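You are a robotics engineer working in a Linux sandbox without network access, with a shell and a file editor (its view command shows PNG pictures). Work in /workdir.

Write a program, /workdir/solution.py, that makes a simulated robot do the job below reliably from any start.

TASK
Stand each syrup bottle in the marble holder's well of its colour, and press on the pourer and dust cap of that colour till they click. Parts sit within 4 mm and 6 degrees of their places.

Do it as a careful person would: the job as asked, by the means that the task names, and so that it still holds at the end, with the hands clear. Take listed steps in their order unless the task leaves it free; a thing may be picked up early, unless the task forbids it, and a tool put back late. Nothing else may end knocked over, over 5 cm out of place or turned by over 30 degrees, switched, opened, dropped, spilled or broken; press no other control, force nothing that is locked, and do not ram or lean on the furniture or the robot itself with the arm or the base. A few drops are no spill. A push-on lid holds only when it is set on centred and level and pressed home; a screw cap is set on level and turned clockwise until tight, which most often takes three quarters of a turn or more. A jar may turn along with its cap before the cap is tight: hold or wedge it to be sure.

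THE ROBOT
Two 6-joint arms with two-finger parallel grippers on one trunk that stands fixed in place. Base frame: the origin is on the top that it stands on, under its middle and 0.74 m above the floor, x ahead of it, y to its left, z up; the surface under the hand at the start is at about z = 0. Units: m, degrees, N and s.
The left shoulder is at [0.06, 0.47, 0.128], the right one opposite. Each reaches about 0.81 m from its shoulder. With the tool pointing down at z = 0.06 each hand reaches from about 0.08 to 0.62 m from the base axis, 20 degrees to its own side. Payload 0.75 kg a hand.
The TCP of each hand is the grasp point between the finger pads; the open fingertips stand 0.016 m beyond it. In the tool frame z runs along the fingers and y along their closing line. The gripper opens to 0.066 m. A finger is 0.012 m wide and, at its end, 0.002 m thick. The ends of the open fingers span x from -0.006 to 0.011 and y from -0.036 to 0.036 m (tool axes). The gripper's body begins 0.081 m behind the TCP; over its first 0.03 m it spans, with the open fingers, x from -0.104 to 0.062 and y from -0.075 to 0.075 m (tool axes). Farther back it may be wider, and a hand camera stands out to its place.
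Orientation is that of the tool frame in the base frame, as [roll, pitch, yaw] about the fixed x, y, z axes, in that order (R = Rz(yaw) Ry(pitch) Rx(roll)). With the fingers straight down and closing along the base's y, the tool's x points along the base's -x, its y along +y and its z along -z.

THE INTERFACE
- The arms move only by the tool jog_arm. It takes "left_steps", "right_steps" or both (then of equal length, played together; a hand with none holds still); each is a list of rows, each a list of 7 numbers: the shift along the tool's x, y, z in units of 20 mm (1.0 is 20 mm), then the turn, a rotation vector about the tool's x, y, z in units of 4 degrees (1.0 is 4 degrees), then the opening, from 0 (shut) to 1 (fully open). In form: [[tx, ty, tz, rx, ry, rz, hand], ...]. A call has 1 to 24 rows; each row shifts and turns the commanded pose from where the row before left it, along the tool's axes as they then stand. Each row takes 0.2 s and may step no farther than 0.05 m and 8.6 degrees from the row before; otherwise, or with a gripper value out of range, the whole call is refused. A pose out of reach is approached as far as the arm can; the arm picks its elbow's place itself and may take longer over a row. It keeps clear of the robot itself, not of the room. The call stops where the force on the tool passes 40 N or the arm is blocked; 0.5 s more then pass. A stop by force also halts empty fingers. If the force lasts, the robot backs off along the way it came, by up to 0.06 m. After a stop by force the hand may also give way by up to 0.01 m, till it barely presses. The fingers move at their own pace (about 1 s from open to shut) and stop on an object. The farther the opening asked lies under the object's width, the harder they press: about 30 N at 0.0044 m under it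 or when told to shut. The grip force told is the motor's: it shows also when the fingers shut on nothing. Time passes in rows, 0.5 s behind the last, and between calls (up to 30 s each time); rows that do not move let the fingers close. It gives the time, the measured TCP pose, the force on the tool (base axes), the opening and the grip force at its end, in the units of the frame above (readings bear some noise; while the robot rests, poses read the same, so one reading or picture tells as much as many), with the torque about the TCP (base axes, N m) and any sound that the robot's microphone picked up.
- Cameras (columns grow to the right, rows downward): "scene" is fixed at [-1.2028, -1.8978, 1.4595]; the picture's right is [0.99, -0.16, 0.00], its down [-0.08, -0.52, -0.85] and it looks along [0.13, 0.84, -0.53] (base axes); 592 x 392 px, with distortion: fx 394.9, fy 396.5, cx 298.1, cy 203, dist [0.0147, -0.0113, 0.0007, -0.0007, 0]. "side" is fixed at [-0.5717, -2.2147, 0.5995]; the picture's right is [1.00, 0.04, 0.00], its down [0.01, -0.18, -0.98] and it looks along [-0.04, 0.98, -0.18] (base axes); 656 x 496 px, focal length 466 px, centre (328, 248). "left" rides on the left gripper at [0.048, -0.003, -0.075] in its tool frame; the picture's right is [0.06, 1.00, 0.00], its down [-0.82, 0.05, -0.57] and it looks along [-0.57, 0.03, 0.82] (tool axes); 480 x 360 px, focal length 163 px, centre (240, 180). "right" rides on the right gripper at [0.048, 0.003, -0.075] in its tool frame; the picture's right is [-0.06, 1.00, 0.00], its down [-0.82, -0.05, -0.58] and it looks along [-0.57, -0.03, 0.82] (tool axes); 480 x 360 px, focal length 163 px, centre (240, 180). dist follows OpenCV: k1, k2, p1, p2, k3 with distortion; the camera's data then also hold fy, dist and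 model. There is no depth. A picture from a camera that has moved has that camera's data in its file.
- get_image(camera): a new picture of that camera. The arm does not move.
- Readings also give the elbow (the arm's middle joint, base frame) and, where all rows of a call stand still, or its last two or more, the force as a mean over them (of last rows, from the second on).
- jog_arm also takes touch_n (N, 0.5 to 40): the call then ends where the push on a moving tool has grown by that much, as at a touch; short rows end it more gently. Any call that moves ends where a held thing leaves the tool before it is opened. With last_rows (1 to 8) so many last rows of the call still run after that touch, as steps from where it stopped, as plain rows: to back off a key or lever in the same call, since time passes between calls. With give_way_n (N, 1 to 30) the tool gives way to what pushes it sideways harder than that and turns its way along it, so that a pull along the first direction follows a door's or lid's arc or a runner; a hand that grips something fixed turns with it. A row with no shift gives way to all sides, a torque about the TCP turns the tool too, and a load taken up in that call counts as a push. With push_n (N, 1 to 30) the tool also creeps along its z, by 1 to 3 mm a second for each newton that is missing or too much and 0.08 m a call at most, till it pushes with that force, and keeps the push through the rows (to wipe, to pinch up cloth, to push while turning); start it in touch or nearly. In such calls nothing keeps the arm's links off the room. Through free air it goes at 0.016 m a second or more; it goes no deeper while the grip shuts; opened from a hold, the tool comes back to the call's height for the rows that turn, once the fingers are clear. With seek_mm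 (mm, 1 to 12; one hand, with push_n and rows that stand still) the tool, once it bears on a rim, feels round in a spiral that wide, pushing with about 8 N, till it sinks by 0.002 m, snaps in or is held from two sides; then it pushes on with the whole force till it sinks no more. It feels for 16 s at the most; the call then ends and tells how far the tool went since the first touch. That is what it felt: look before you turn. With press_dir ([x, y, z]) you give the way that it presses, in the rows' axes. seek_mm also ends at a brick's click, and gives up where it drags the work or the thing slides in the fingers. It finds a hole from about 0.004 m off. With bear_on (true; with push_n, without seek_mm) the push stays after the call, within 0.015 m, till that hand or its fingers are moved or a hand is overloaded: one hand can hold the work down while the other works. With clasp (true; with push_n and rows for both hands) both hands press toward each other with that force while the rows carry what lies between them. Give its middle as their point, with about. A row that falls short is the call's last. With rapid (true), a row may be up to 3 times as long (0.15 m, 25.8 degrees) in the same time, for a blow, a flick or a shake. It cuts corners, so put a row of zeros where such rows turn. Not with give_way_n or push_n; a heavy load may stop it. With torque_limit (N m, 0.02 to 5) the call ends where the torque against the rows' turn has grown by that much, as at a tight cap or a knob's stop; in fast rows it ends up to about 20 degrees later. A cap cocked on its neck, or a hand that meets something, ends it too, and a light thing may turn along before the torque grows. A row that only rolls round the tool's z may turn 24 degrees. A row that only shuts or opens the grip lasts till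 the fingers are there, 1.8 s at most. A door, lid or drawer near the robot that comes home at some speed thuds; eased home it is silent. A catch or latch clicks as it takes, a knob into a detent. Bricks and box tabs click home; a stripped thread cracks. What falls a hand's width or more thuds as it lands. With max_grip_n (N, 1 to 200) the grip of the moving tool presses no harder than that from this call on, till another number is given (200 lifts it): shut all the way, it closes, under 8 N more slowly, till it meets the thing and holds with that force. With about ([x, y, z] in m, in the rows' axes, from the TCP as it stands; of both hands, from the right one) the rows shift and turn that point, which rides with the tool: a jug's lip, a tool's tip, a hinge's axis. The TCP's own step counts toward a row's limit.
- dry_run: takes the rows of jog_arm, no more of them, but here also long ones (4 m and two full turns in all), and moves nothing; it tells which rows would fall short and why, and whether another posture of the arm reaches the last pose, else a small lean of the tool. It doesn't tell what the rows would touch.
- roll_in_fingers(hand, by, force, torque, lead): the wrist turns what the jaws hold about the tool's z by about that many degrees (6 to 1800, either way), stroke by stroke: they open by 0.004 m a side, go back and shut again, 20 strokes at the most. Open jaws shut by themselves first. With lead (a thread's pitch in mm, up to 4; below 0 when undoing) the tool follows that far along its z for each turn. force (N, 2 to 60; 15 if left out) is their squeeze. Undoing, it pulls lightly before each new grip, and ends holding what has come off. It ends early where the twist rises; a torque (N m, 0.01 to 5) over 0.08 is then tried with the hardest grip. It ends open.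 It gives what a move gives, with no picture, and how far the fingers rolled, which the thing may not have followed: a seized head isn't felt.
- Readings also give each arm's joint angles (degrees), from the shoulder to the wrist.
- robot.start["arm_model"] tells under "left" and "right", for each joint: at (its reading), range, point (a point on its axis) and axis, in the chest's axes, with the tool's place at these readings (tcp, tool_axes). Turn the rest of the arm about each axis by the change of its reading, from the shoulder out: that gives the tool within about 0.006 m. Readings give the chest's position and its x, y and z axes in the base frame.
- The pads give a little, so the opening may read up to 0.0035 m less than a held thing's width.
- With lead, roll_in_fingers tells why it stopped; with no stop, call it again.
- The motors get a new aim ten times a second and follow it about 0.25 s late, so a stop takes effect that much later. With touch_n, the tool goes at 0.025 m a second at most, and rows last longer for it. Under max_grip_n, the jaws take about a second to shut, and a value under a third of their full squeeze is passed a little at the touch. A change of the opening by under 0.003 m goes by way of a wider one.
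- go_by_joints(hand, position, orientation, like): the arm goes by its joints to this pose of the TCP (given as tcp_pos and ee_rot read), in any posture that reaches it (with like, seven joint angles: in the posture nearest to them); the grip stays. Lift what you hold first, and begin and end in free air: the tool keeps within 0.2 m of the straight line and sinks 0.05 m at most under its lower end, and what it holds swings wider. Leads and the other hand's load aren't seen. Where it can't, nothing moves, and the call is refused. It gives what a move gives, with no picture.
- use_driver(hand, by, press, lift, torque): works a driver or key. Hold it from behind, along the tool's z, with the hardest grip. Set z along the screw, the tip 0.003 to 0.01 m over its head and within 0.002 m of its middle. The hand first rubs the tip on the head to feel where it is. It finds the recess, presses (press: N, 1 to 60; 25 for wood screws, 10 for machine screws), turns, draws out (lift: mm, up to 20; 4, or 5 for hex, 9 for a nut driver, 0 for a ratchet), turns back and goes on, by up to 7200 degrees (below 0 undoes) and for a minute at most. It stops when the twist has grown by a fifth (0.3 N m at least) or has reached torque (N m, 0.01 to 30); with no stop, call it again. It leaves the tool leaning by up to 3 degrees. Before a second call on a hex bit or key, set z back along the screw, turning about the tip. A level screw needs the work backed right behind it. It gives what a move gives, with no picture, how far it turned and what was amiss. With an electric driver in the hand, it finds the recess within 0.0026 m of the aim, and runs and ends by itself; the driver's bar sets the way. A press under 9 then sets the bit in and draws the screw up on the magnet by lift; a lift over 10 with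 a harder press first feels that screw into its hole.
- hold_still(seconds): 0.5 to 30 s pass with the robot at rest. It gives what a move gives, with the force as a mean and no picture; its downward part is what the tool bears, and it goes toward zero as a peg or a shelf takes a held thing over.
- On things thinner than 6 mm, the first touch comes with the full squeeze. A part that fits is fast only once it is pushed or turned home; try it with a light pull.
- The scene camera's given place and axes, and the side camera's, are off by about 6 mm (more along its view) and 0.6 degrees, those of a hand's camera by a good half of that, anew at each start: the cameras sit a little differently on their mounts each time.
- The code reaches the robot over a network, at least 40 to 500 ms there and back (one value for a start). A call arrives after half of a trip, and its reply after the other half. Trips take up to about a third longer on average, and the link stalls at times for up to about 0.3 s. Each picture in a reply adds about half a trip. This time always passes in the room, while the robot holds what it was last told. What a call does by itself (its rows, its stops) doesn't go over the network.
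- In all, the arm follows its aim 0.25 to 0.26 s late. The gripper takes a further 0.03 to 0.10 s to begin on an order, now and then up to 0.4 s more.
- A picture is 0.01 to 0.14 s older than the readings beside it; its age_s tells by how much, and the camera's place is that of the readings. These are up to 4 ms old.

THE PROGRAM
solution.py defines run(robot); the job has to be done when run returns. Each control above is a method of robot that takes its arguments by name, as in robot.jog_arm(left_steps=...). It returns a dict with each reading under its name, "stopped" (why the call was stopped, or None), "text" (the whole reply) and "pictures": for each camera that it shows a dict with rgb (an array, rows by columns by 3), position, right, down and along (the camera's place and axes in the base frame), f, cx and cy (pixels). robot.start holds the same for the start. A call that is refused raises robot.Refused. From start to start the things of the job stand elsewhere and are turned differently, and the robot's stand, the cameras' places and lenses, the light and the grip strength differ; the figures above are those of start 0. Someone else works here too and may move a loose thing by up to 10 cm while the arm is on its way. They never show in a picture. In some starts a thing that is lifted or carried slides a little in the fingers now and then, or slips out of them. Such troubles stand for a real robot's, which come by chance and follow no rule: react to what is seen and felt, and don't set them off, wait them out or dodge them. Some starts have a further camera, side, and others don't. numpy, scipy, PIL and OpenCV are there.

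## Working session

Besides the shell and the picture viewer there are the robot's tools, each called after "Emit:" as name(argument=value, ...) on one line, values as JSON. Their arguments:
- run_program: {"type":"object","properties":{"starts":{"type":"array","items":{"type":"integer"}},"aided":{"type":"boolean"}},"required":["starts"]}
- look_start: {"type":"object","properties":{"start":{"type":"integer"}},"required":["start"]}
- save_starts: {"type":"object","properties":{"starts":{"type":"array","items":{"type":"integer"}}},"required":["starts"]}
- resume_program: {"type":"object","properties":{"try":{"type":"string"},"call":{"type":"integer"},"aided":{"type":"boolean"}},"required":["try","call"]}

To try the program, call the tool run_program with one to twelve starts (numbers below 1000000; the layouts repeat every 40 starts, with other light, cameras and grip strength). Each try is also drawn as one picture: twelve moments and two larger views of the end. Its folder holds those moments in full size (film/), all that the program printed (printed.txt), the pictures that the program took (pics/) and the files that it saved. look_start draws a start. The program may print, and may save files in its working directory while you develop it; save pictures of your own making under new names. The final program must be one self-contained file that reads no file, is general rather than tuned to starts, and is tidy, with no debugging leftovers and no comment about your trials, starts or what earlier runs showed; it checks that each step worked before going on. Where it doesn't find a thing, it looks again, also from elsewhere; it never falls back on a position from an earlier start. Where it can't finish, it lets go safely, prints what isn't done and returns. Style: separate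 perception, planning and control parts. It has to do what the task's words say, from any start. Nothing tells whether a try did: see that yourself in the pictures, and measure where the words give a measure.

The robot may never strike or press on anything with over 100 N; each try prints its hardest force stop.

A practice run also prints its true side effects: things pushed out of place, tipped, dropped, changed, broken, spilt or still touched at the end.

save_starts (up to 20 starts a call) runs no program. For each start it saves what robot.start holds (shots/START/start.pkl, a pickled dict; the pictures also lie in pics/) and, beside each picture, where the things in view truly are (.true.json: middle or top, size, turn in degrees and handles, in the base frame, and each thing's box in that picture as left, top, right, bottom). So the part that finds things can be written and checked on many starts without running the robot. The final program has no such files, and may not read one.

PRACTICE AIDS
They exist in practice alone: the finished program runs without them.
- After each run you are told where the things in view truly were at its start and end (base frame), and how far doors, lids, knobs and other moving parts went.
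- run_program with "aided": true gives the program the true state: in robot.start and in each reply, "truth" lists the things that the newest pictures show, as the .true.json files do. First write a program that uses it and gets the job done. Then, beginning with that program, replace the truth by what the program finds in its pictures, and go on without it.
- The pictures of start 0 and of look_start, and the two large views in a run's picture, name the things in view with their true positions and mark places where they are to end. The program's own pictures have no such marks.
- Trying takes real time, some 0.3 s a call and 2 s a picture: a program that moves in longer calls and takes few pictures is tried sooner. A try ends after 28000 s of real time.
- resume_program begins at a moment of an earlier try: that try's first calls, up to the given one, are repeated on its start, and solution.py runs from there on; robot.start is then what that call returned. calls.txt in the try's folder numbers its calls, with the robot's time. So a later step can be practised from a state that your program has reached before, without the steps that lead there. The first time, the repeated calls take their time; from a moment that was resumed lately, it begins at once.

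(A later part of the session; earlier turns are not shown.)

```bash
cd /workdir && ls && ls src dev runs 2>/dev/null | head -100 && wc -l src/*.py && cat dev/mk.sh
```

```text
dev
pics
runs
shots
solution.py
src
start0
dev:
_all.py
both_branches.txt
cal1.pkl
cal1.py
cal2.py
chroma.py
cols.py
core.py
ctx.py
det.py
dims.py
dims2.py
dims3.py
e1.py
e2.py
e3.py
e4.py
e5.py
e6.py
e7.py
ex2lib.py
ex3lib.py
explib.py
fing.py
held.py
held2.py
hfit.py
home.py
hue.pkl
hue.py
kin.py
kp.py
lag.py
lay.py
layouts.py
lg.py
maps.py
maps0.png
maps1.png
mk.sh
ov.py
ovl.py
pl.py
pl0.txt
pl1.txt
rec.py
resnap.py
rig0.pkl
rig3.pkl
rig3c.py
rp.py
rs.py
seat.py
seatb.py
sh.py
short.py
shp.py
sub.py
sv.pkl
sv.py
t1.py
t2.py
t3.py
t4.py
top.py
tracing.py
util.py
v.png

runs:
002_start1
004_start0
005_start0
006_start0
006_start29
006_start3
007_start3
008_start3
009_start3
010_start3
011_start3
012_start14
012_start19
012_start28
012_start4
012_start6
012_start7
013_start0
013_start5
014_start0
014_start1
014_start10
014_start11
014_start12
014_start2
014_start3
014_start4
014_start6
014_start7
   270 src/a_geometry.py
   436 src/b_vision.py
   151 src/c_parts.py
   248 src/d_scene.py
   354 src/e_plan.py
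   190 src/f_control.py
   383 src/g_job.py
  2032 total
#!/bin/bash
cd /workdir; cat src/*.py > solution.py; [ "$1" = final ] || { cat dev/tracing.py >> solution.py; [ -n "$1" ] && echo "INJECT+=$1" >> solution.py; }; python -c "import solution"; rm -rf __pycache__
```

```bash
cd /workdir && cat src/a_geometry.py src/b_vision.py
```

```text
"""Stand four syrup bottles in their wells, then press on their pourers and dust caps.

The file has five parts: geometry, perception, planning, control and the job itself.
Lengths are in metres, angles in radians, and poses are 4 x 4 matrices.
"""
import itertools
from dataclasses import dataclass, field
from functools import cached_property

import cv2
import numpy as np
from scipy.ndimage import gaussian_filter1d
from scipy.spatial import cKDTree
from scipy.spatial.transform import Rotation

# ======================================================================================
# GEOMETRY: frames, the arms' kinematics and the shapes of the things
# ======================================================================================

DEG = np.pi / 180
UP = np.array([0.0, 0.0, 1.0])
SIDES = ("left", "right")
COLOURS = ("red", "yellow", "green", "purple")
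FULL_OPENING = 0.066


def other_side(side):
    return SIDES[1 - SIDES.index(side)]


def unit(v):
    v = np.asarray(v, float)
    return v / np.maximum(np.linalg.norm(v, axis=-1, keepdims=True), 1e-12)


def norm(v):
    return np.linalg.norm(v, axis=-1)


def wrap(angle):
    return (angle + np.pi) % (2 * np.pi) - np.pi


def turn(axis, angle):
    """Rotation matrices about the x (0), y (1) or z (2) axis, for any array of angles."""
    angle = np.asarray(angle, float)
    i, j = (axis + 1) % 3, (axis + 2) % 3
    r = np.zeros(angle.shape + (3, 3))
    r[..., axis, axis] = 1
    r[..., i, i] = r[..., j, j] = np.cos(angle)
    r[..., j, i] = np.sin(angle)
    r[..., i, j] = -np.sin(angle)
    return r


def rotation(vector):
    return cv2.Rodrigues(np.asarray(vector, float))[0]


def rotation_vector(matrix):
    return Rotation.from_matrix(matrix).as_rotvec()


def pose(position, matrix=np.eye(3)):
    position, matrix = np.asarray(position, float), np.asarray(matrix, float)
    t = np.zeros(np.broadcast_shapes(position.shape[:-1], matrix.shape[:-2]) + (4, 4))
    t[..., :3, :3], t[..., :3, 3], t[..., 3, 3] = matrix, position, 1
    return t


def inverse(t):
    return pose(-t[:3, :3].T @ t[:3, 3], t[:3, :3].T)


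def carry(t, points):
    """Points given in the frame t, expressed in the frame that t is given in."""
    return np.asarray(points) @ np.swapaxes(t[..., :3, :3], -1, -2) + t[..., None, :3, 3].reshape(
        t.shape[:-2] + (1,) * (np.ndim(points) - 1) + (3,))


def shifted(t, shift):
    return pose(t[..., :3, 3] + shift, t[..., :3, :3])


def nudged(t, step):
    """The pose moved by a six-vector: a shift, then a turn about its own origin."""
    return pose(t[:3, 3] + step[:3], rotation(step[3:6]) @ t[:3, :3])


def difference(t, origin):
    """The six-vector that nudges `origin` to `t`."""
    return np.r_[t[:3, 3] - origin[:3, 3], rotation_vector(t[:3, :3] @ origin[:3, :3].T)]


def square_up(matrix):
    u, _, vt = np.linalg.svd(matrix)
    return u @ vt


def along_axis(axis):
    """A rotation whose z is the given axis."""
    axis = unit(axis)
    swing = np.cross(UP, axis)
    return rotation(unit(swing) * np.arctan2(norm(swing), axis[2]))


def lean(t):
    """The angle of a pose's z from the vertical."""
    return np.arccos(np.clip(t[2, 2], -1, 1))


def lies(t):
    return lean(t) > 45 * DEG


def level_axis(heading):
    """Rotations whose y and z are level, with z at a heading."""
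    return turn(2, heading) @ turn(1, np.pi / 2)


def rolled(t, across):
    """The pose turned about its own z till its y is as near as may be to a direction."""
    x = unit(np.cross(across, t[:3, 2]))
    return pose(t[:3, 3], np.c_[x, np.cross(t[:3, 2], x), t[:3, 2]])


class Kinematics:
    """One arm: waist, shoulder, elbow, forearm roll, wrist pitch and wrist roll."""

    def __init__(self, model, chest):
        point = np.array(model["point"])[[1, 3, 5]] + chest
        tcp = np.array(model["tcp"]) + chest
        self.shoulder = point[0]
        self.upper, self.fore, self.hand = norm(np.diff(np.vstack([point, tcp]), axis=0))
        upper = point[1] - point[0]
        heading = np.cross(model["axis"][1], UP)
        self.crank = np.arctan2(upper @ heading, upper[2]) - model["at"][1] * DEG
        self.limits = np.array(model["range"])[[0, 1, 3, 4, 5, 6]] * DEG

    def links(self, q):
        """The elbow, the wrist, the forearm's rotation and the tool's pose."""
        waist = turn(2, q[..., 0])
        upper = waist @ turn(1, q[..., 1] + self.crank)
        fore = waist @ turn(1, q[..., 1] + q[..., 2])
        tool = fore @ turn(2, q[..., 3]) @ turn(1, q[..., 4]) @ turn(2, q[..., 5])
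        elbow = self.shoulder + self.upper * upper[..., 2]
        wrist = elbow + self.fore * fore[..., 2]
        return elbow, wrist, fore, pose(wrist + self.hand * tool[..., 2], tool)

    def tool(self, q):
        return self.links(np.asarray(q))[3]

    def jacobian(self, q):
        here = self.tool(q)
        return np.array([difference(t, here) for t in self.tool(q + 1e-5 * np.eye(6))]).T / 1e-5

    def joints(self, t):
        """Joint angles for tool poses, with the elbow up; NaN where the arm is too short."""
        x, y, z = np.moveaxis(t[..., :3, 3] - self.hand * t[..., :3, 2] - self.shoulder, -1, 0)
        out = np.hypot(x, y)
        cosine = (out ** 2 + z ** 2 - self.upper ** 2 - self.fore ** 2) / (2 * self.upper * self.fore)
        bend = np.arccos(np.where(abs(cosine) < 1, cosine, np.nan))
        raised = np.arctan2(out, z) - np.arctan2(self.fore * np.sin(bend),
                                                 self.upper + self.fore * np.cos(bend))
        waist = np.arctan2(y, x)
        m = np.swapaxes(turn(2, waist) @ turn(1, raised + bend), -1, -2) @ t[..., :3, :3]
        return np.stack([waist, raised - self.crank, bend + self.crank,
                         np.arctan2(m[..., 1, 2], m[..., 0, 2]), np.arccos(np.clip(m[..., 2, 2], -1, 1)),
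                         np.arctan2(m[..., 2, 1], -m[..., 2, 0])], axis=-1)

    def slack(self, q):
        """How far joint angles are from a limit or a singular posture; negative when past it."""
        low = np.maximum(self.limits[:, 0] + 3 * DEG, np.array([-180, -180, 30, -160, 14, -180]) * DEG)
        high = np.minimum(self.limits[:, 1] - 3 * DEG, np.array([180, 180, 160, 160, 180, 180]) * DEG)
        out = self.upper * np.sin(q[..., 1] + self.crank) + self.fore * np.sin(q[..., 1] + q[..., 2])
        slack = np.minimum(np.minimum(q - low, high - q).min(axis=-1), (out - 0.11) / self.fore)
        return np.nan_to_num(slack, nan=-1.0)


HOLDER_SIZE = np.array([0.320, 0.100, 0.042])
WELL_PITCH, WELL_OFFSET, WELL_RADIUS, WELL_DEPTH = 0.076, 0.011, 0.0253, 0.028
LABEL_OFFSET, LABEL_SIZE = -0.034, (0.0645, 0.0206)
STAND_SIZE = np.array([0.235, 0.120, 0.026])
LEAFLET_SIZE, LEAFLET_SETBACK = np.array([0.420, 0.193, 0.265]), 0.135


def well_middle(colour):
    return np.array([(COLOURS.index(colour) - 1.5) * WELL_PITCH, WELL_OFFSET, HOLDER_SIZE[2]])


def label_middle(colour):
    return well_middle(colour) + [0, LABEL_OFFSET - WELL_OFFSET, 0]


def corners(size):
    """The corners of a box that stands on z = 0."""
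    return np.array(list(itertools.product((-0.5, 0.5), (-0.5, 0.5), (0, 1)))) * size


def rings(profile, count=16):
    """Points round a profile of (height, radius) pairs."""
    height, radius = np.asarray(profile, float).T
    angle = np.arange(count) * 2 * np.pi / count
    return np.stack([np.outer(radius, np.cos(angle)), np.outer(radius, np.sin(angle)),
                     np.outer(height, np.ones(count))], axis=-1).reshape(-1, 3)


@dataclass(frozen=True)
class Shape:
    """A solid of revolution that stands on z = 0, as convex profiles of (height, radius) pairs."""
    name: str
    solids: tuple
    tinted: tuple      # the profiles that bear the part's colour
    hold: float        # the height at which it is gripped
    width: float       # the opening that the gripper then reads
    weight: float      # in newtons
    seat: float        # the height of its foot, when home, over the foot of the thing that takes it
    travel: float      # how far it slides in on its way home

    @property
    def height(self):
        return self.solids[-1][-1][0]

    @property
    def radius(self):
        return max(r for solid in self.solids for _, r in solid)

    @property
    def heart(self):
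        """The middle of the coloured piece."""
        return UP * (self.tinted[0][0][0] + self.tinted[0][-1][0]) / 2

    def about(self, heart, attitude):
        """The pose that has this attitude and its heart at a point."""
        return pose(heart - attitude @ self.heart, attitude)

    def at_rest(self, at):
        """The pose, quite upright or quite level, that is nearest to a given one."""
        return self.about(carry(at, self.heart), level_axis(np.arctan2(at[1, 2], at[0, 2])) if lies(at) else np.eye(3))


CORK = ((0.0, 0.006), (0.0157, 0.0075))
COLLAR = ((0.0157, 0.0131), (0.028, 0.0131), (0.031, 0.0083))
BOSS = ((0.031, 0.0068), (0.040, 0.0068))
SPOUT = ((0.040, 0.0037), (0.062, 0.0027))
THIMBLE = ((0.0, 0.0077), (0.0245, 0.0077), (0.027, 0.0053))
BODY = ((0.0, 0.024), (0.085, 0.024), (0.104, 0.012))
NECK = ((0.104, 0.012), (0.125, 0.012))
SYRUP = ((0.008, 0.021), (0.036, 0.024), (0.076, 0.024), (0.083, 0.022))
BORE, BAND = 0.009, (0.039, 0.073)

BOTTLE = Shape("bottle", (BODY, NECK), (SYRUP,), 0.115, 0.0245, 1.7, HOLDER_SIZE[2] - WELL_DEPTH, WELL_DEPTH)
POURER = Shape("pourer", (CORK, COLLAR, BOSS, SPOUT), (COLLAR, BOSS), 0.0232, 0.0253, 0.1, 0.109, 0.016)
CAP = Shape("dust cap", (THIMBLE,), (THIMBLE,), 0.016, 0.0139, 0.0, 0.040, 0.022)
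SHAPES = (BOTTLE, POURER, CAP)


@dataclass(eq=False)
class Part:
    shape: Shape
    colour: str
    base: "Part" = None      # the part that it goes on
    pose: np.ndarray = None  # None while it is in a hand or not found
    done: bool = False
    last: np.ndarray = None  # the spot over which it was last known to be
    attempts: int = 0
    searches: int = 0

    def __str__(self):
        return f"{self.colour} {self.shape.name}"


# ======================================================================================
# PERCEPTION: pictures, outlines and their fit to the edges in a picture
# ======================================================================================

WOOD_CHROMA = np.array([0.35, -0.47])
BRIGHTNESS = np.array([0.3, 0.5, 0.2])
BLUENESS = np.array([-0.4, 0.0, 1.0])
TINT = {"red": np.array([0.75, -0.9, 0.15]), "yellow": np.array([0.0, 0.6, -0.95]),
        "green": np.array([-0.7, 0.95, -0.2]), "purple": np.array([0.1, -0.85, 0.9])}
HUE = {"red": np.array([0.8, -1.0, -0.05]), "yellow": np.array([0.3, 0.65, -1.6]),
       "green": np.array([-0.55, 0.95, -0.25]), "purple": np.array([0.25, -1.05, 1.05])}
HUE_RANGE = (0.15, 0.33)  # a colour's direction times HUE: below this it lacks the hue, above this it has it
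LABEL_EDGE = {"red": np.array([0.2, -0.6, -0.4]), "yellow": np.array([0.35, 0.25, -1.0]),
              "green": np.array([-1.0, 0.3, -0.1]), "purple": np.array([-0.2, -0.9, 0.3])}

# One finger's hull and its two sharp edges; y counts outward from the gripping face.
FINGER_HULLS = (
    np.array([[0.009, 0.0, 0.016], [-0.002, 0.0, 0.016], [0.009, 0.001, 0.016], [0.020, 0.002, -0.038],
              [-0.021, 0.004, -0.048], [0.020, 0.022, -0.038], [-0.021, 0.022, -0.048]]),
    np.array([[x, y, z] for y in (0.004, 0.026)
              for x, z in ((0.021, -0.036), (0.029, -0.052), (0.027, -0.065), (-0.02, -0.05), (-0.02, -0.075))]))
FINGER_EDGES = np.array([[[0.00936, 0.00049, 0.016], [0.01797, 0.01719, -0.025]],
                         [[-0.00108, 0.00021, 0.016], [-0.01437, 0.00349, -0.025]]])


class Picture:
    """A hand camera's picture, with the joint readings and the opening that it was taken at."""

    def __init__(self, data, side, joints, opening, rig):
        self.rgb = np.asarray(data["rgb"])
        self.focal = data["f"]
        self.centre = np.array([data["cx"], data["cy"]]) - 0.5
        self.side, self.joints, self.opening, self.rig = side, joints, opening, rig
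        self.held = None  # the shape in the hand and its pose in the tool frame

    @staticmethod
    def brightest(pictures):
        """A blend of one camera's pictures in which only what rides with the camera stays dark."""
        first = pictures[0]
        rgb = np.percentile([picture.rgb for picture in pictures], 85, axis=0).astype(np.uint8)
        data = {"rgb": rgb, "f": first.focal, "cx": first.centre[0] + 0.5, "cy": first.centre[1] + 0.5}
        return Picture(data, first.side, first.joints, first.opening, first.rig)

    @property
    def tool(self):
        return self.rig.tool(self.side, self.joints)

    @property
    def camera(self):
        return self.tool @ self.rig.mount(self.side)

    def pixels(self, seen):
        """Pixels of points that are given in the camera's frame."""
        return self.focal * seen[..., :2] / np.maximum(seen[..., 2:], 1e-3) + self.centre

    def project(self, points):
        return self.pixels(carry(inverse(self.camera), points))

    def on_plane(self, pixels, height):
        """Where the rays through pixels meet a level plane."""
        camera = self.camera
        flat = (np.asarray(pixels, float) - self.centre) / self.focal
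        ray = np.concatenate([flat, np.ones_like(flat[..., :1])], axis=-1) @ camera[:3, :3].T
        return camera[:3, 3] + ray * (height - camera[2, 3]) / np.minimum(ray[..., 2:], -1e-3)

    @staticmethod
    def sample(image, pixels, outside=0, blend=cv2.INTER_NEAREST):
        grid = np.clip(np.asarray(pixels, np.float32), -1e4, 1e4)
        flat = grid if grid.ndim == 3 else grid.reshape(-1, 1, 2)
        if flat.size == 0:
            return np.zeros(grid.shape[:-1] + image.shape[2:], image.dtype)
        values = cv2.remap(image, flat, None, blend, borderValue=(outside,) * 3)
        return values.reshape(grid.shape[:-1] + image.shape[2:])

    def paint(self, mask, seen, value=1):
        """Fill in the convex outline of points that are given in the camera's frame."""
        seen = seen[seen[:, 2] > 0.004]
        if len(seen) > 2:
            corners = np.round(np.clip(self.pixels(seen), -4000, 4000) * 16).astype(np.int32)
            cv2.fillConvexPoly(mask, cv2.convexHull(corners), value, shift=4)

    def paint_shape(self, mask, shape, at):
        relative = inverse(self.camera) @ at
        for solid in shape.solids:
            self.paint(mask, carry(relative, rings(solid)))

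    def blank(self):
        return np.zeros(self.rgb.shape[:2], np.uint8)

    def fingers(self):
        """A mask of what the fingers hide."""
        mask, to_camera = self.blank(), inverse(self.rig.mount(self.side))
        for hull, way in itertools.product(FINGER_HULLS, (-1, 1)):
            self.paint(mask, carry(to_camera, (hull + [0, self.opening / 2, 0]) * [1, way, 1]))
        return mask

    def hand(self):
        """A mask of what the fingers and the thing in them hide."""
        mask = self.fingers()
        if self.held:
            shape, grip = self.held
< truncated lines 374-407 >
...           cv2.MORPH_CLOSE, np.ones((3, 3)))
        count, labels, stats, _ = cv2.connectedComponentsWithStats(patches)
        largest = sorted(range(1, count), key=lambda i: -stats[i, cv2.CC_STAT_AREA])[:12]
        return [np.argwhere(labels == i)[:, ::-1] for i in largest if stats[i, cv2.CC_STAT_AREA] >= least]


CLASS = {name: i + 1 for i, name in enumerate(COLOURS + ("wood", "white", "dark"))}


FALLING, TINTED, PLAIN = range(3)


@dataclass
class Edge:
    """What an edge looks like, and the group of edges that it shares its bias with.

    At a FALLING edge the `channel` mix of red, green and blue falls going outward; a TINTED
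    edge is any change with that hue on its inside; a PLAIN edge is any change at all.
    """
    channel: np.ndarray
    group: int = 0
    kind: int = FALLING


@dataclass
class Outline:
    """Points on a thing's edges."""
    points: np.ndarray
    tangent: np.ndarray
    outward: np.ndarray
    channel: np.ndarray
    group: np.ndarray
    kind: np.ndarray

    @staticmethod
    def of(points, tangent, outward, edge):
        shape = np.shape(points)
        return Outline(*(np.broadcast_to(v, shape) for v in (points, tangent, outward, edge.channel)),
                       np.full(shape[0], edge.group), np.full(shape[0], edge.kind))

    @staticmethod
    def line(start, end, outward, count, edge):
        share = (np.arange(count)[:, None] + 0.5) / count
        start, end = np.asarray(start, float), np.asarray(end, float)
        return Outline.of(start + share * (end - start), unit(end - start), outward, edge)

    @staticmethod
    def circle(centre, radius, count, edge):
        angle = np.arange(count) * 2 * np.pi / count
        outward = np.stack([np.cos(angle), np.sin(angle), 0 * angle], axis=1)
        return Outline.of(centre + radius * outward, np.cross(UP, outward), outward, edge)

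    @staticmethod
    def join(parts):
        return Outline(*(np.concatenate(column) for column in zip(*(vars(p).values() for p in parts))))

    def where(self, keep):
        return Outline(*(column[keep] for column in vars(self).values()))


@dataclass
class Fit:
    pose: np.ndarray
    information: np.ndarray
    matched: int
    expected: int

    @property
    def quality(self):
        return self.matched / max(self.expected, 1)


EDGE_NOISE = 0.6
EDGE_BIAS = np.array([0.15] * 3 + [0.5] * 4)  # how far blur may push each group of edges outward
EDGE_GROUPS = len(EDGE_BIAS)


def edge_strength(strip, outline):
    """How much each step along each normal looks like the outline's edge; a step is a quarter pixel."""
    slope = -4 * gaussian_filter1d(strip, 2.5, axis=1, order=1)
    fall = (slope * outline.channel[:, None]).sum(axis=2)
    change = norm(slope) / np.sqrt(gaussian_filter1d(norm(strip), 4, axis=1) / 100 + 0.05)
    hue = gaussian_filter1d((unit(strip + 4) * outline.channel[:, None]).sum(axis=2), 3, axis=1)
    tinted = np.pad(np.clip((hue - HUE_RANGE[0]) / np.ptp(HUE_RANGE), 0, 1), ((0, 0), (7, 7)), mode="edge")
    border = gaussian_filter1d(tinted[:, :-14] * (1 - 0.75 * tinted[:, 14:]), 2, axis=1)
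    kind = outline.kind[:, None]
    return np.where(kind == FALLING, fall, change), np.select([kind == TINTED, kind == PLAIN], [border, 0.5], 1.0)


def find_edges(picture, pixels, normal, outline, reach):
    """How far along each normal the nearest clear edge lies, and whether there is one."""
    steps = np.arange(-reach - 3, reach + 3.01, 0.25)
    strip = picture.sample(picture.floats, pixels[:, None] + steps[None, :, None] * normal[:, None], blend=cv2.INTER_LINEAR)
    level, trust = edge_strength(strip, outline)
    peak = np.zeros_like(level)
    peak[:, 12:-12] = (level * trust)[:, 12:-12] * (level[:, 12:-12] >= np.maximum(level[:, 11:-13], level[:, 13:-11]))
    best = np.clip((peak * np.exp(-0.5 * (steps / reach) ** 2)).argmax(axis=1), 1, len(steps) - 2)
    row = np.arange(len(best))
    before, top, after = level[row, best - 1], level[row, best], level[row, best + 1]
    fine = np.clip(0.5 * (before - after) / np.minimum(before - 2 * top + after, -1e-6), -1, 1)
    return steps[best] + 0.25 * fine, peak[row, best] > 2.2


def edge_equations(picture, camera, hidden, outline, at, reach):
    """For each visible point of an outline: its miss in pixels and how a nudge changes that."""
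    relative = inverse(camera) @ at
    seen = carry(relative, outline.points)
    pixels = picture.pixels(seen)
    visible = (seen[:, 2] > 0.01) & (picture.sample(hidden, pixels, outside=1) == 0)
    outline, seen, pixels = outline.where(visible), seen[visible], pixels[visible]
    plane = np.cross(seen, outline.tangent @ relative[:3, :3].T)
    plane *= np.sign((plane * (outline.outward @ relative[:3, :3].T)).sum(axis=1))[:, None]
    plane /= np.maximum(norm(plane[:, :2]), 1e-12)[:, None]
    if not visible.any():
        return np.zeros((0, 6 + EDGE_GROUPS)), np.zeros(0), 0
    miss, found = find_edges(picture, pixels, plane[:, :2], outline, reach)
    slope = (plane * picture.focal / seen[:, 2:]) @ camera[:3, :3].T
    rows = np.hstack([slope, np.cross(outline.points @ at[:3, :3].T, slope), np.eye(EDGE_GROUPS)[outline.group]])
    return rows[found], miss[found], int(visible.sum())


def fit_outline(views, outline_of, guess, spread, reaches=(5, 3, 2, 1.5), start=None):
    """Fit a thing's pose to its edges in views, each a picture, its camera's pose and a mask.

    `outline_of` gives the outline as seen from a point in the thing's frame; `spread` holds
    the standard deviations, or the covariance, of the six-vector by which `guess` may be off.
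    """
    spread = np.asarray(spread, float)
    covariance = spread if spread.ndim == 2 else np.diag(spread ** 2)
    prior = np.diag(np.r_[np.zeros(6), EDGE_BIAS ** -2])
    prior[:6, :6] = np.linalg.inv(covariance)
    edge = np.ones((9, 9), np.uint8)
    views = [(picture, camera, cv2.dilate(np.pad(hidden[1:-1, 1:-1], 1, constant_values=1), edge[:5, :5]))
             for picture, camera, hidden in views]
    at = guess if start is None else start
    for reach in reaches:
        parts = [edge_equations(picture, camera, hidden, outline_of(carry(inverse(at), camera[:3, 3])), at, reach)
                 for picture, camera, hidden in views]
        rows, miss = np.vstack([p[0] for p in parts]), np.concatenate([p[1] for p in parts])
        offset, step = np.r_[difference(at, guess), np.zeros(EDGE_GROUPS)], np.zeros(6 + EDGE_GROUPS)
        for scale in reach * np.array([1.0, 0.5, 0.3, 0.25, 0.25]):
            weight = 1 / (1 + ((miss - rows @ step) / scale) ** 2) / EDGE_NOISE ** 2
            data = rows.T * weight @ rows
            step = np.linalg.solve(data + prior, rows.T * weight @ miss - prior @ offset)
        at = nudged(at, step)
    bias = np.linalg.inv(data[6:, 6:] + prior[6:, 6:])
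    return Fit(at, data[:6, :6] - data[:6, 6:] @ bias @ data[6:, :6],
               int((abs(miss - rows @ step) < 0.7).sum()), sum(p[2] for p in parts))


# ---- the holder, which also serves as the target that the arms are calibrated on ----

def rectangle(middle, size, counts, edge):
    x, y = np.diag([size[0], size[1], 0])[:2] / 2
    return [Outline.line(middle + way * across - 0.85 * run, middle + way * across + 0.85 * run,
                         way * unit(across), count, edge)
            for run, across, count in ((x, y, counts[0]), (y, x, counts[1])) for way in (-1, 1)]


HOLDER_OUTLINE = Outline.join(
    rectangle(UP * HOLDER_SIZE[2], HOLDER_SIZE, (40, 14), Edge(BLUENESS))
    + [Outline.circle(well_middle(c), WELL_RADIUS, 24, Edge(-BRIGHTNESS, 1)) for c in COLOURS]
    + [side for c in COLOURS for side in rectangle(label_middle(c), LABEL_SIZE, (10, 4), Edge(LABEL_EDGE[c], 2))])


def holder_guesses(picture):
    """Poses of the holder at which a row of coloured patches would be its labels."""
    spots = {}
    for colour in COLOURS:
        spots[colour] = []
        for pixels in picture.blobs(colour, 12):
            (x, y), size, _ = cv2.minAreaRect(picture.on_plane(pixels, HOLDER_SIZE[2])[:, :2].astype(np.float32))
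            if 0.045 < max(size) < 0.09 and 0.009 < min(size) < 0.05:
                spots[colour].append(np.array([x, y]))
    guesses = []
    for first, second in itertools.combinations(COLOURS, 2):
        span = label_middle(second)[0] - label_middle(first)[0]
        for a, b in itertools.product(spots[first], spots[second]):
            if abs(norm(b - a) / span - 1) < 0.2:
                heading = turn(2, np.arctan2(*(b - a)[::-1]))
                middle = (label_middle(first) + label_middle(second)) / 2 * [1, 1, 0]
                at = pose(np.r_[(a + b) / 2, 0] - heading @ middle, heading)
                votes = sum(any(norm(carry(at, label_middle(c))[:2] - s) < 0.02 for s in spots[c]) for c in COLOURS)
                guesses.append((votes, span, at))
    return [g[2] for g in sorted(guesses, key=lambda g: (-g[0], -g[1]))[:3]]


def sight_holder(picture, hidden):
    """The holder's fit anywhere in a picture, or None; `hidden` gives the mask that goes with a pose of it."""
    for guess in holder_guesses(picture):
        fit = fit_outline([(picture, picture.camera, hidden(picture, guess))], lambda eye: HOLDER_OUTLINE, guess,
                          [0.02] * 3 + [5 * DEG] * 3, (8, 6, 5, 4, 3, 2, 1.5))
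        if fit.matched > 90 and fit.quality > 0.62 and lean(fit.pose) < 12 * DEG and abs(fit.pose[2, 3]) < 0.04:
            return fit
    return None


def sight_fingers(picture):
    """The fit of the tool frame to the fingers' edges, in the tool frame as modelled, or None."""
    sides = []
    for way in (-1, 1):
        for (tip, root), outward, used in zip((FINGER_EDGES + [0, picture.opening / 2, 0]) * [1, way, 1],
                                              ([1, 0, 0], [0, -way, 0]), (0.75, 0.95)):
            sides.append(Outline.line(tip + 0.08 * (root - tip), tip + used * (root - tip), outward, 24, Edge(-BRIGHTNESS)))
    outline, mount = Outline.join(sides), picture.rig.mount(picture.side)
    level = cv2.GaussianBlur(np.minimum(picture.rgb.max(axis=2), 70).astype(np.float32), (0, 0), 2)
    shifts = 0.0015 * np.array(list(itertools.product(range(-7, 8), range(-6, 7), range(-9, 10))))
    contrast = sum(way * picture.sample(level, picture.pixels(carry(
        inverse(mount), shifts[:, None] + (outline.points + way * 0.0015 * outline.outward)[::3]))).sum(axis=1)
        for way in (-1, 1))
    fit = fit_outline([(picture, mount, picture.blank())], lambda eye: outline, np.eye(4),
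                      [0.005] * 3 + [0.4 * DEG] * 3, (5, 3, 2, 1.5), start=pose(shifts[contrast.argmax()]))
    return fit if fit.quality > 0.8 else None


class Rig:
    """What the readings leave out: each arm's joint offsets, its base's shift, its camera's seat.

    These and the holder's pose are solved for together from sightings of holder and fingers.
    """

    SPREAD = np.r_[np.array([0.7, 0.6, 0.6, 2.5, 2.5, 3.0]) * DEG, 0.008, 0.004, 0.003,
                   [0.004] * 3, [0.25 * DEG] * 3]
    JITTER = np.diag(np.r_[[0.0003] * 3, [0.06 * DEG] * 3] ** 2)

    def __init__(self, start):
        chest = np.array(start["chest position"])
        self.arms, self.seats, self.errors = {}, {}, {side: np.zeros(15) for side in SIDES}
        self.holders, self.sightings = [], []
        for side in SIDES:
            model = start["arm_model"][side]
            self.arms[side] = Kinematics(model, chest)
            tool = pose(np.array(model["tcp"]) + chest, square_up(np.array(model["tool_axes"]).T))
            self.seats[side] = inverse(tool) @ self.read_camera(start["pictures"][side])

    @staticmethod
    def read_camera(data):
        return pose(data["position"], square_up(np.array([data["right"], data["down"], data["along"]]).T))

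    def picture(self, side, data, opening):
        joints = self.arms[side].joints(self.read_camera(data) @ inverse(self.seats[side]))
        return Picture(data, side, joints, opening, self)

    def tool(self, side, joints):
        """Where the tool truly is at these joint readings."""
        error = self.errors[side]
        return shifted(self.arms[side].tool(joints + error[:6]), error[6:9])

    def joints(self, side, tool):
        """The joint readings at which the tool truly is at this pose."""
        error = self.errors[side]
        return self.arms[side].joints(shifted(tool, -error[6:9])) - error[:6]

    def mount(self, side):
        return nudged(self.seats[side], self.errors[side][9:])

    @property
    def holder(self):
        x, y, heading = self.holders[-1]
        return pose([x, y, 0], turn(2, heading))

    def place_holder(self, at):
        """Begin anew with the holder's pose; earlier sightings keep the pose that it had then."""
        self.holders.append(np.array([at[0, 3], at[1, 3], np.arctan2(at[1, 0], at[0, 0])]))

    def add(self, picture, fit, of_holder=True):
        camera = picture.camera if of_holder else self.mount(picture.side)
        axes = np.kron(np.eye(2), camera[:3, :3])
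        covariance = axes.T @ np.linalg.inv(fit.information + 100 * np.eye(6)) @ axes + self.JITTER
        self.sightings.append((picture.side, picture.joints, len(self.holders) - 1 if of_holder else None,
                               inverse(camera) @ fit.pose, np.linalg.inv(np.linalg.cholesky(covariance))))

    def misfit(self, sighting):
        side, joints, epoch, seen, whiten = sighting
        expected = inverse(self.mount(side))
        if epoch is not None:
            x, y, heading = self.holders[epoch]
            expected = expected @ inverse(self.tool(side, joints)) @ pose([x, y, 0], turn(2, heading))
        return whiten @ difference(expected, seen)

    def solve(self, rounds=4):
        blocks = [self.errors[side] for side in SIDES] + self.holders
        starts = np.cumsum([0] + [len(block) for block in blocks])
        stiffness = np.r_[self.SPREAD ** -2, self.SPREAD ** -2, np.zeros(3 * len(self.holders))]
        for number in range(rounds):
            matrix, pull = np.diag(stiffness + 1e-3), -stiffness * np.concatenate(blocks)
            for sighting in self.sightings:
                misfit, slope = self.misfit(sighting), np.zeros((6, starts[-1]))
                for index in [SIDES.index(sighting[0])] + ([] if sighting[2] is None else [2 + sighting[2]]):
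                    for i in range(len(blocks[index])):
                        blocks[index][i] += 1e-6
                        slope[:, starts[index] + i] = (self.misfit(sighting) - misfit) / 1e-6
                        blocks[index][i] -= 1e-6
                weight = 1 / (1 + misfit @ misfit / 25) if number or rounds == 1 else 1.0
                matrix += weight * slope.T @ slope
                pull -= weight * slope.T @ misfit
            step = np.linalg.solve(matrix, pull)
            for block, first in zip(blocks, starts):
                block += step[first:first + len(block)]
        self.covariance = np.linalg.inv(matrix)
```

```bash
cd /workdir && cat src/c_parts.py
```

```text
# ---- the parts, whose outlines depend on where they are seen from ----

def contour(profile, eye, edge, spacing):
    """The outline of a convex solid of revolution as it is seen from `eye`."""
    height, radius = np.asarray(profile, float).T
    out, bearing = np.hypot(eye[0], eye[1]) + 1e-9, np.arctan2(eye[1], eye[0])
    faces = np.vstack([[0, -1], unit(np.c_[np.diff(height), -np.diff(radius)]), [0, 1]])
    parts = []
    for i, (z, r) in enumerate(zip(height, radius)):
        rim = Outline.circle(UP * z, r, max(12, int(2 * np.pi * r / spacing)), edge)
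        facing = [n[0] * (rim.outward @ eye - r) + n[1] * (eye[2] - z) > 0 for n in faces[i:i + 2]]
        sharp = unit(faces[i] + faces[i + 1])
        rim.outward = sharp[0] * rim.outward + sharp[1] * UP
        parts.append(rim.where(facing[0] != facing[1]))
        n = faces[i + 1]
        cosine = (r - n[1] / n[0] * (eye[2] - z)) / out if n[0] > 1e-6 else 2
        for angle in bearing + np.array([-1, 1]) * np.arccos(cosine) if abs(cosine) < 1 else ():
            ray = np.array([np.cos(angle), np.sin(angle), 0])
            start, end = r * ray + UP * z, radius[i + 1] * ray + UP * height[i + 1]
            count = max(1, int(norm(np.cross(end - start, unit(eye - start))) / spacing))
            parts.append(Outline.line(start, end, n[0] * ray + n[1] * UP, count, edge))
    return Outline.join(parts)


def in_line_with(points, profile, eye, margin=0.0008):
    """Which points are seen in front of or behind a convex solid of revolution."""
    solid = rings(profile)
    view = along_axis(solid.mean(axis=0) - eye)
    distance = norm(solid.mean(axis=0) - eye)
    solid, points = ((p[:, :2] / p[:, 2:] * distance) for p in ((solid - eye) @ view, (points - eye) @ view))
    hull = cv2.convexHull(solid.astype(np.float32))[:, 0]
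    inward = unit(np.roll(hull, -1, axis=0) - hull) @ np.array([[0, 1], [-1, 0]])
    return (points @ inward.T - (hull * inward).sum(axis=1)).min(axis=1) > -margin


def bottle_outline(colour, eye):
    """The sides and the border lines of the label, and the mouth, which shows dark from above."""
    low, high = BAND
    label = contour(((low, BOTTLE.radius), (high, BOTTLE.radius)), eye, Edge(TINT[colour], 3), 0.002)
    parts = [label.where(abs(label.tangent[:, 2]) > 0.9)]
    for height, way in ((low, -1), (high, 1)):
        rim = Outline.circle(UP * height, BOTTLE.radius, 48, Edge(TINT[colour], 4))
        parts.append(rim.where((rim.outward * unit(eye - rim.points)).sum(axis=1) > 0.35))
        parts[-1].outward[:] = way * UP
    if unit(eye - UP * BOTTLE.height)[2] > 0.4:
        parts += [Outline.circle(UP * BOTTLE.height, NECK[-1][1], 40, Edge(-BRIGHTNESS, 5)),
                  Outline.circle(UP * BOTTLE.height, BORE, 30, Edge(BRIGHTNESS, 6))]
    return Outline.join(parts)


def pourer_outline(colour, eye):
    plastic, parts = Edge(HUE[colour], 3, TINTED), []
    for solid, edge, spacing, others in ((COLLAR, plastic, 0.001, (BOSS, SPOUT)), (BOSS, plastic, 0.001, (COLLAR, SPOUT)),
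                                         (CORK, Edge(-BRIGHTNESS, 4), 0.002, (COLLAR,))):
        line = contour(solid, eye, edge, spacing)
        parts.append(line.where(~np.any([in_line_with(line.points, other, eye) for other in others], axis=0)))
    spout = contour(SPOUT, eye, Edge(BRIGHTNESS, 5, PLAIN), 0.001)
    return Outline.join(parts + [spout.where(spout.points[:, 2] > SPOUT[0][0] + 0.002)])


def cap_outline(colour, eye):
    return contour(THIMBLE, eye, Edge(HUE[colour], 3, TINTED), 0.001)


def outline_of(part):
    draw = {BOTTLE: bottle_outline, POURER: pourer_outline, CAP: cap_outline}[part.shape]
    return lambda eye: draw(part.colour, eye)


def sight_held(picture, part, grip, spread, start=None, reaches=(3, 2, 1.5)):
    """The fit of a part in the fingers, in the tool frame."""
    view = (picture, picture.rig.mount(picture.side), picture.fingers())
    return fit_outline([view], outline_of(part), grip, spread, reaches, start)


def pivots(shape, grip):
    """The nudges that turn a held part by one radian about the tool's axes through the pads."""
    return np.hstack([np.cross(np.eye(3), -shape.hold * grip[:3, 2]), np.eye(3)])


def sight_gripped(picture, part, grip):
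    """The pose in the tool frame of a part that the fingers have shut on but not lifted."""
    up = picture.tool[2, :3]
    shifts = np.array([0.0015 * np.cross(up, [0, 1, 0]), 0.0004 * up, [0, 0.0005, 0]])
    ways = np.vstack([np.pad(shifts, ((0, 0), (0, 3))), 1 * DEG * pivots(part.shape, grip)])
    fit = sight_held(picture, part, grip, ways.T @ ways, reaches=(4, 3, 2, 1.5))
    return fit.pose if fit.quality > 0.4 else grip


def follow_held(picture, part, grip):
    """The part's pose in the tool frame now that it may have slid or swung from `grip`; None if unseen."""
    shape, hold = part.shape, carry(grip, UP * part.shape.hold)
    down = unit(-picture.tool[2, :3] * [1, 0, 1])

    def fitted(at, slide, twist, reaches):
        roll, swing, _ = pivots(shape, at)
        ways = np.array([np.r_[slide * down, 0, 0, 0], twist * swing, 1 * DEG * roll])
        play = np.diag(np.r_[[0.1 * slide] * 3, [0.1 * DEG] * 3] ** 2)
        return sight_held(picture, part, at, ways.T @ ways + play, reaches=reaches)

    near = fitted(grip, 0.003, 2 * DEG, (3, 2, 1.5))
    if near.quality < 0.65:
        hanging = np.arctan2(np.cross(grip[:3, 2], -down)[1], grip[:3, 2] @ -down)
        twists = np.r_[np.array([-16, -8, 8, 16]) * DEG, np.linspace(0, hanging, 1 + int(abs(hanging) / (8 * DEG)))]
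        starts = [pose(hold + slide * down, turn(1, twist)) @ shifted(grip, -hold)
                  for slide in np.arange(-0.003, 0.013, 0.003) for twist in twists]
        far = max((fitted(start, 0.003, 5 * DEG, (4, 2.5, 1.5)) for start in starts),
                  key=lambda fit: fit.matched - 0.5 * fit.expected)
        if far.quality > max(0.6, near.quality + 0.15) and far.matched > near.matched:
            return far.pose
    if near.quality < 0.4:
        return None
    return grip if shape is not BOTTLE and norm((near.pose - grip)[:3, 3]) < 0.0008 else near.pose


def likeness(picture, camera, hidden, part, at, play=0.004):
    """How well a patch of the part's colour fills its silhouette, and how much this view counts."""
    relative = inverse(camera) @ at
    heart = carry(relative, part.shape.heart)
    if heart[2] < 0.03 or (abs(picture.pixels(heart) - picture.centre) > picture.centre).any():
        return 0.0, 0.0
    solids = part.shape.tinted + ((CORK,) if part.shape is POURER else ())
    clouds = [picture.pixels(carry(relative, rings(solid, 12))) for solid in solids]
    low, high = np.vstack(clouds).min(axis=0), np.vstack(clouds).max(axis=0)
    if (high - low).max() > 400:
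        return 0.0, 0.0
    shift, rim = int(np.ceil(play * picture.focal / heart[2])), 2 + int(0.2 * (high - low).min())
    origin = np.floor(low) - rim
    width, height = (high - origin).astype(int) + rim + 2
    model = np.zeros((height, width), np.uint8)
    for value, cloud in reversed(list(enumerate(clouds))):
        cv2.fillConvexPoly(model, cv2.convexHull(np.round((cloud - origin) * 16).astype(np.int32)),
                           1 if value < len(part.shape.tinted) else 2, shift=4)
    grid = np.dstack(np.meshgrid(np.arange(-shift, width + shift), np.arange(-shift, height + shift))) + origin
    known, classes = picture.sample(hidden, grid, outside=1) == 0, picture.sample(picture.classes, grid)

    def overlap(found, drawn):
        return cv2.matchTemplate((found & known).astype(np.float32), drawn.astype(np.float32), cv2.TM_CCORR)

    coloured, body = classes == CLASS[part.colour], model == 1
    shared, visible = overlap(coloured, body), overlap(known, body)
    around = cv2.dilate(body.astype(np.uint8), np.ones((2 * rim + 1,) * 2)) > 0
    score = shared / np.maximum(visible + overlap(coloured, around) - shared, 0.4 * body.sum() + 1)
    if part.shape is POURER:
        cork = overlap(known, model == 2)
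        score *= 1 - 0.4 * (cork - overlap(classes == CLASS["dark"], model == 2)) / (cork + 0.15 * body.sum() + 1)
    share = visible[shift, shift] / max(body.sum(), 1)
    sharpness = min(1.0, 2 * part.shape.radius * picture.focal / norm(heart) / 12)
    return float(score.max()), float(np.clip(2 * share - 0.8, 0, 1)) * sharpness
```

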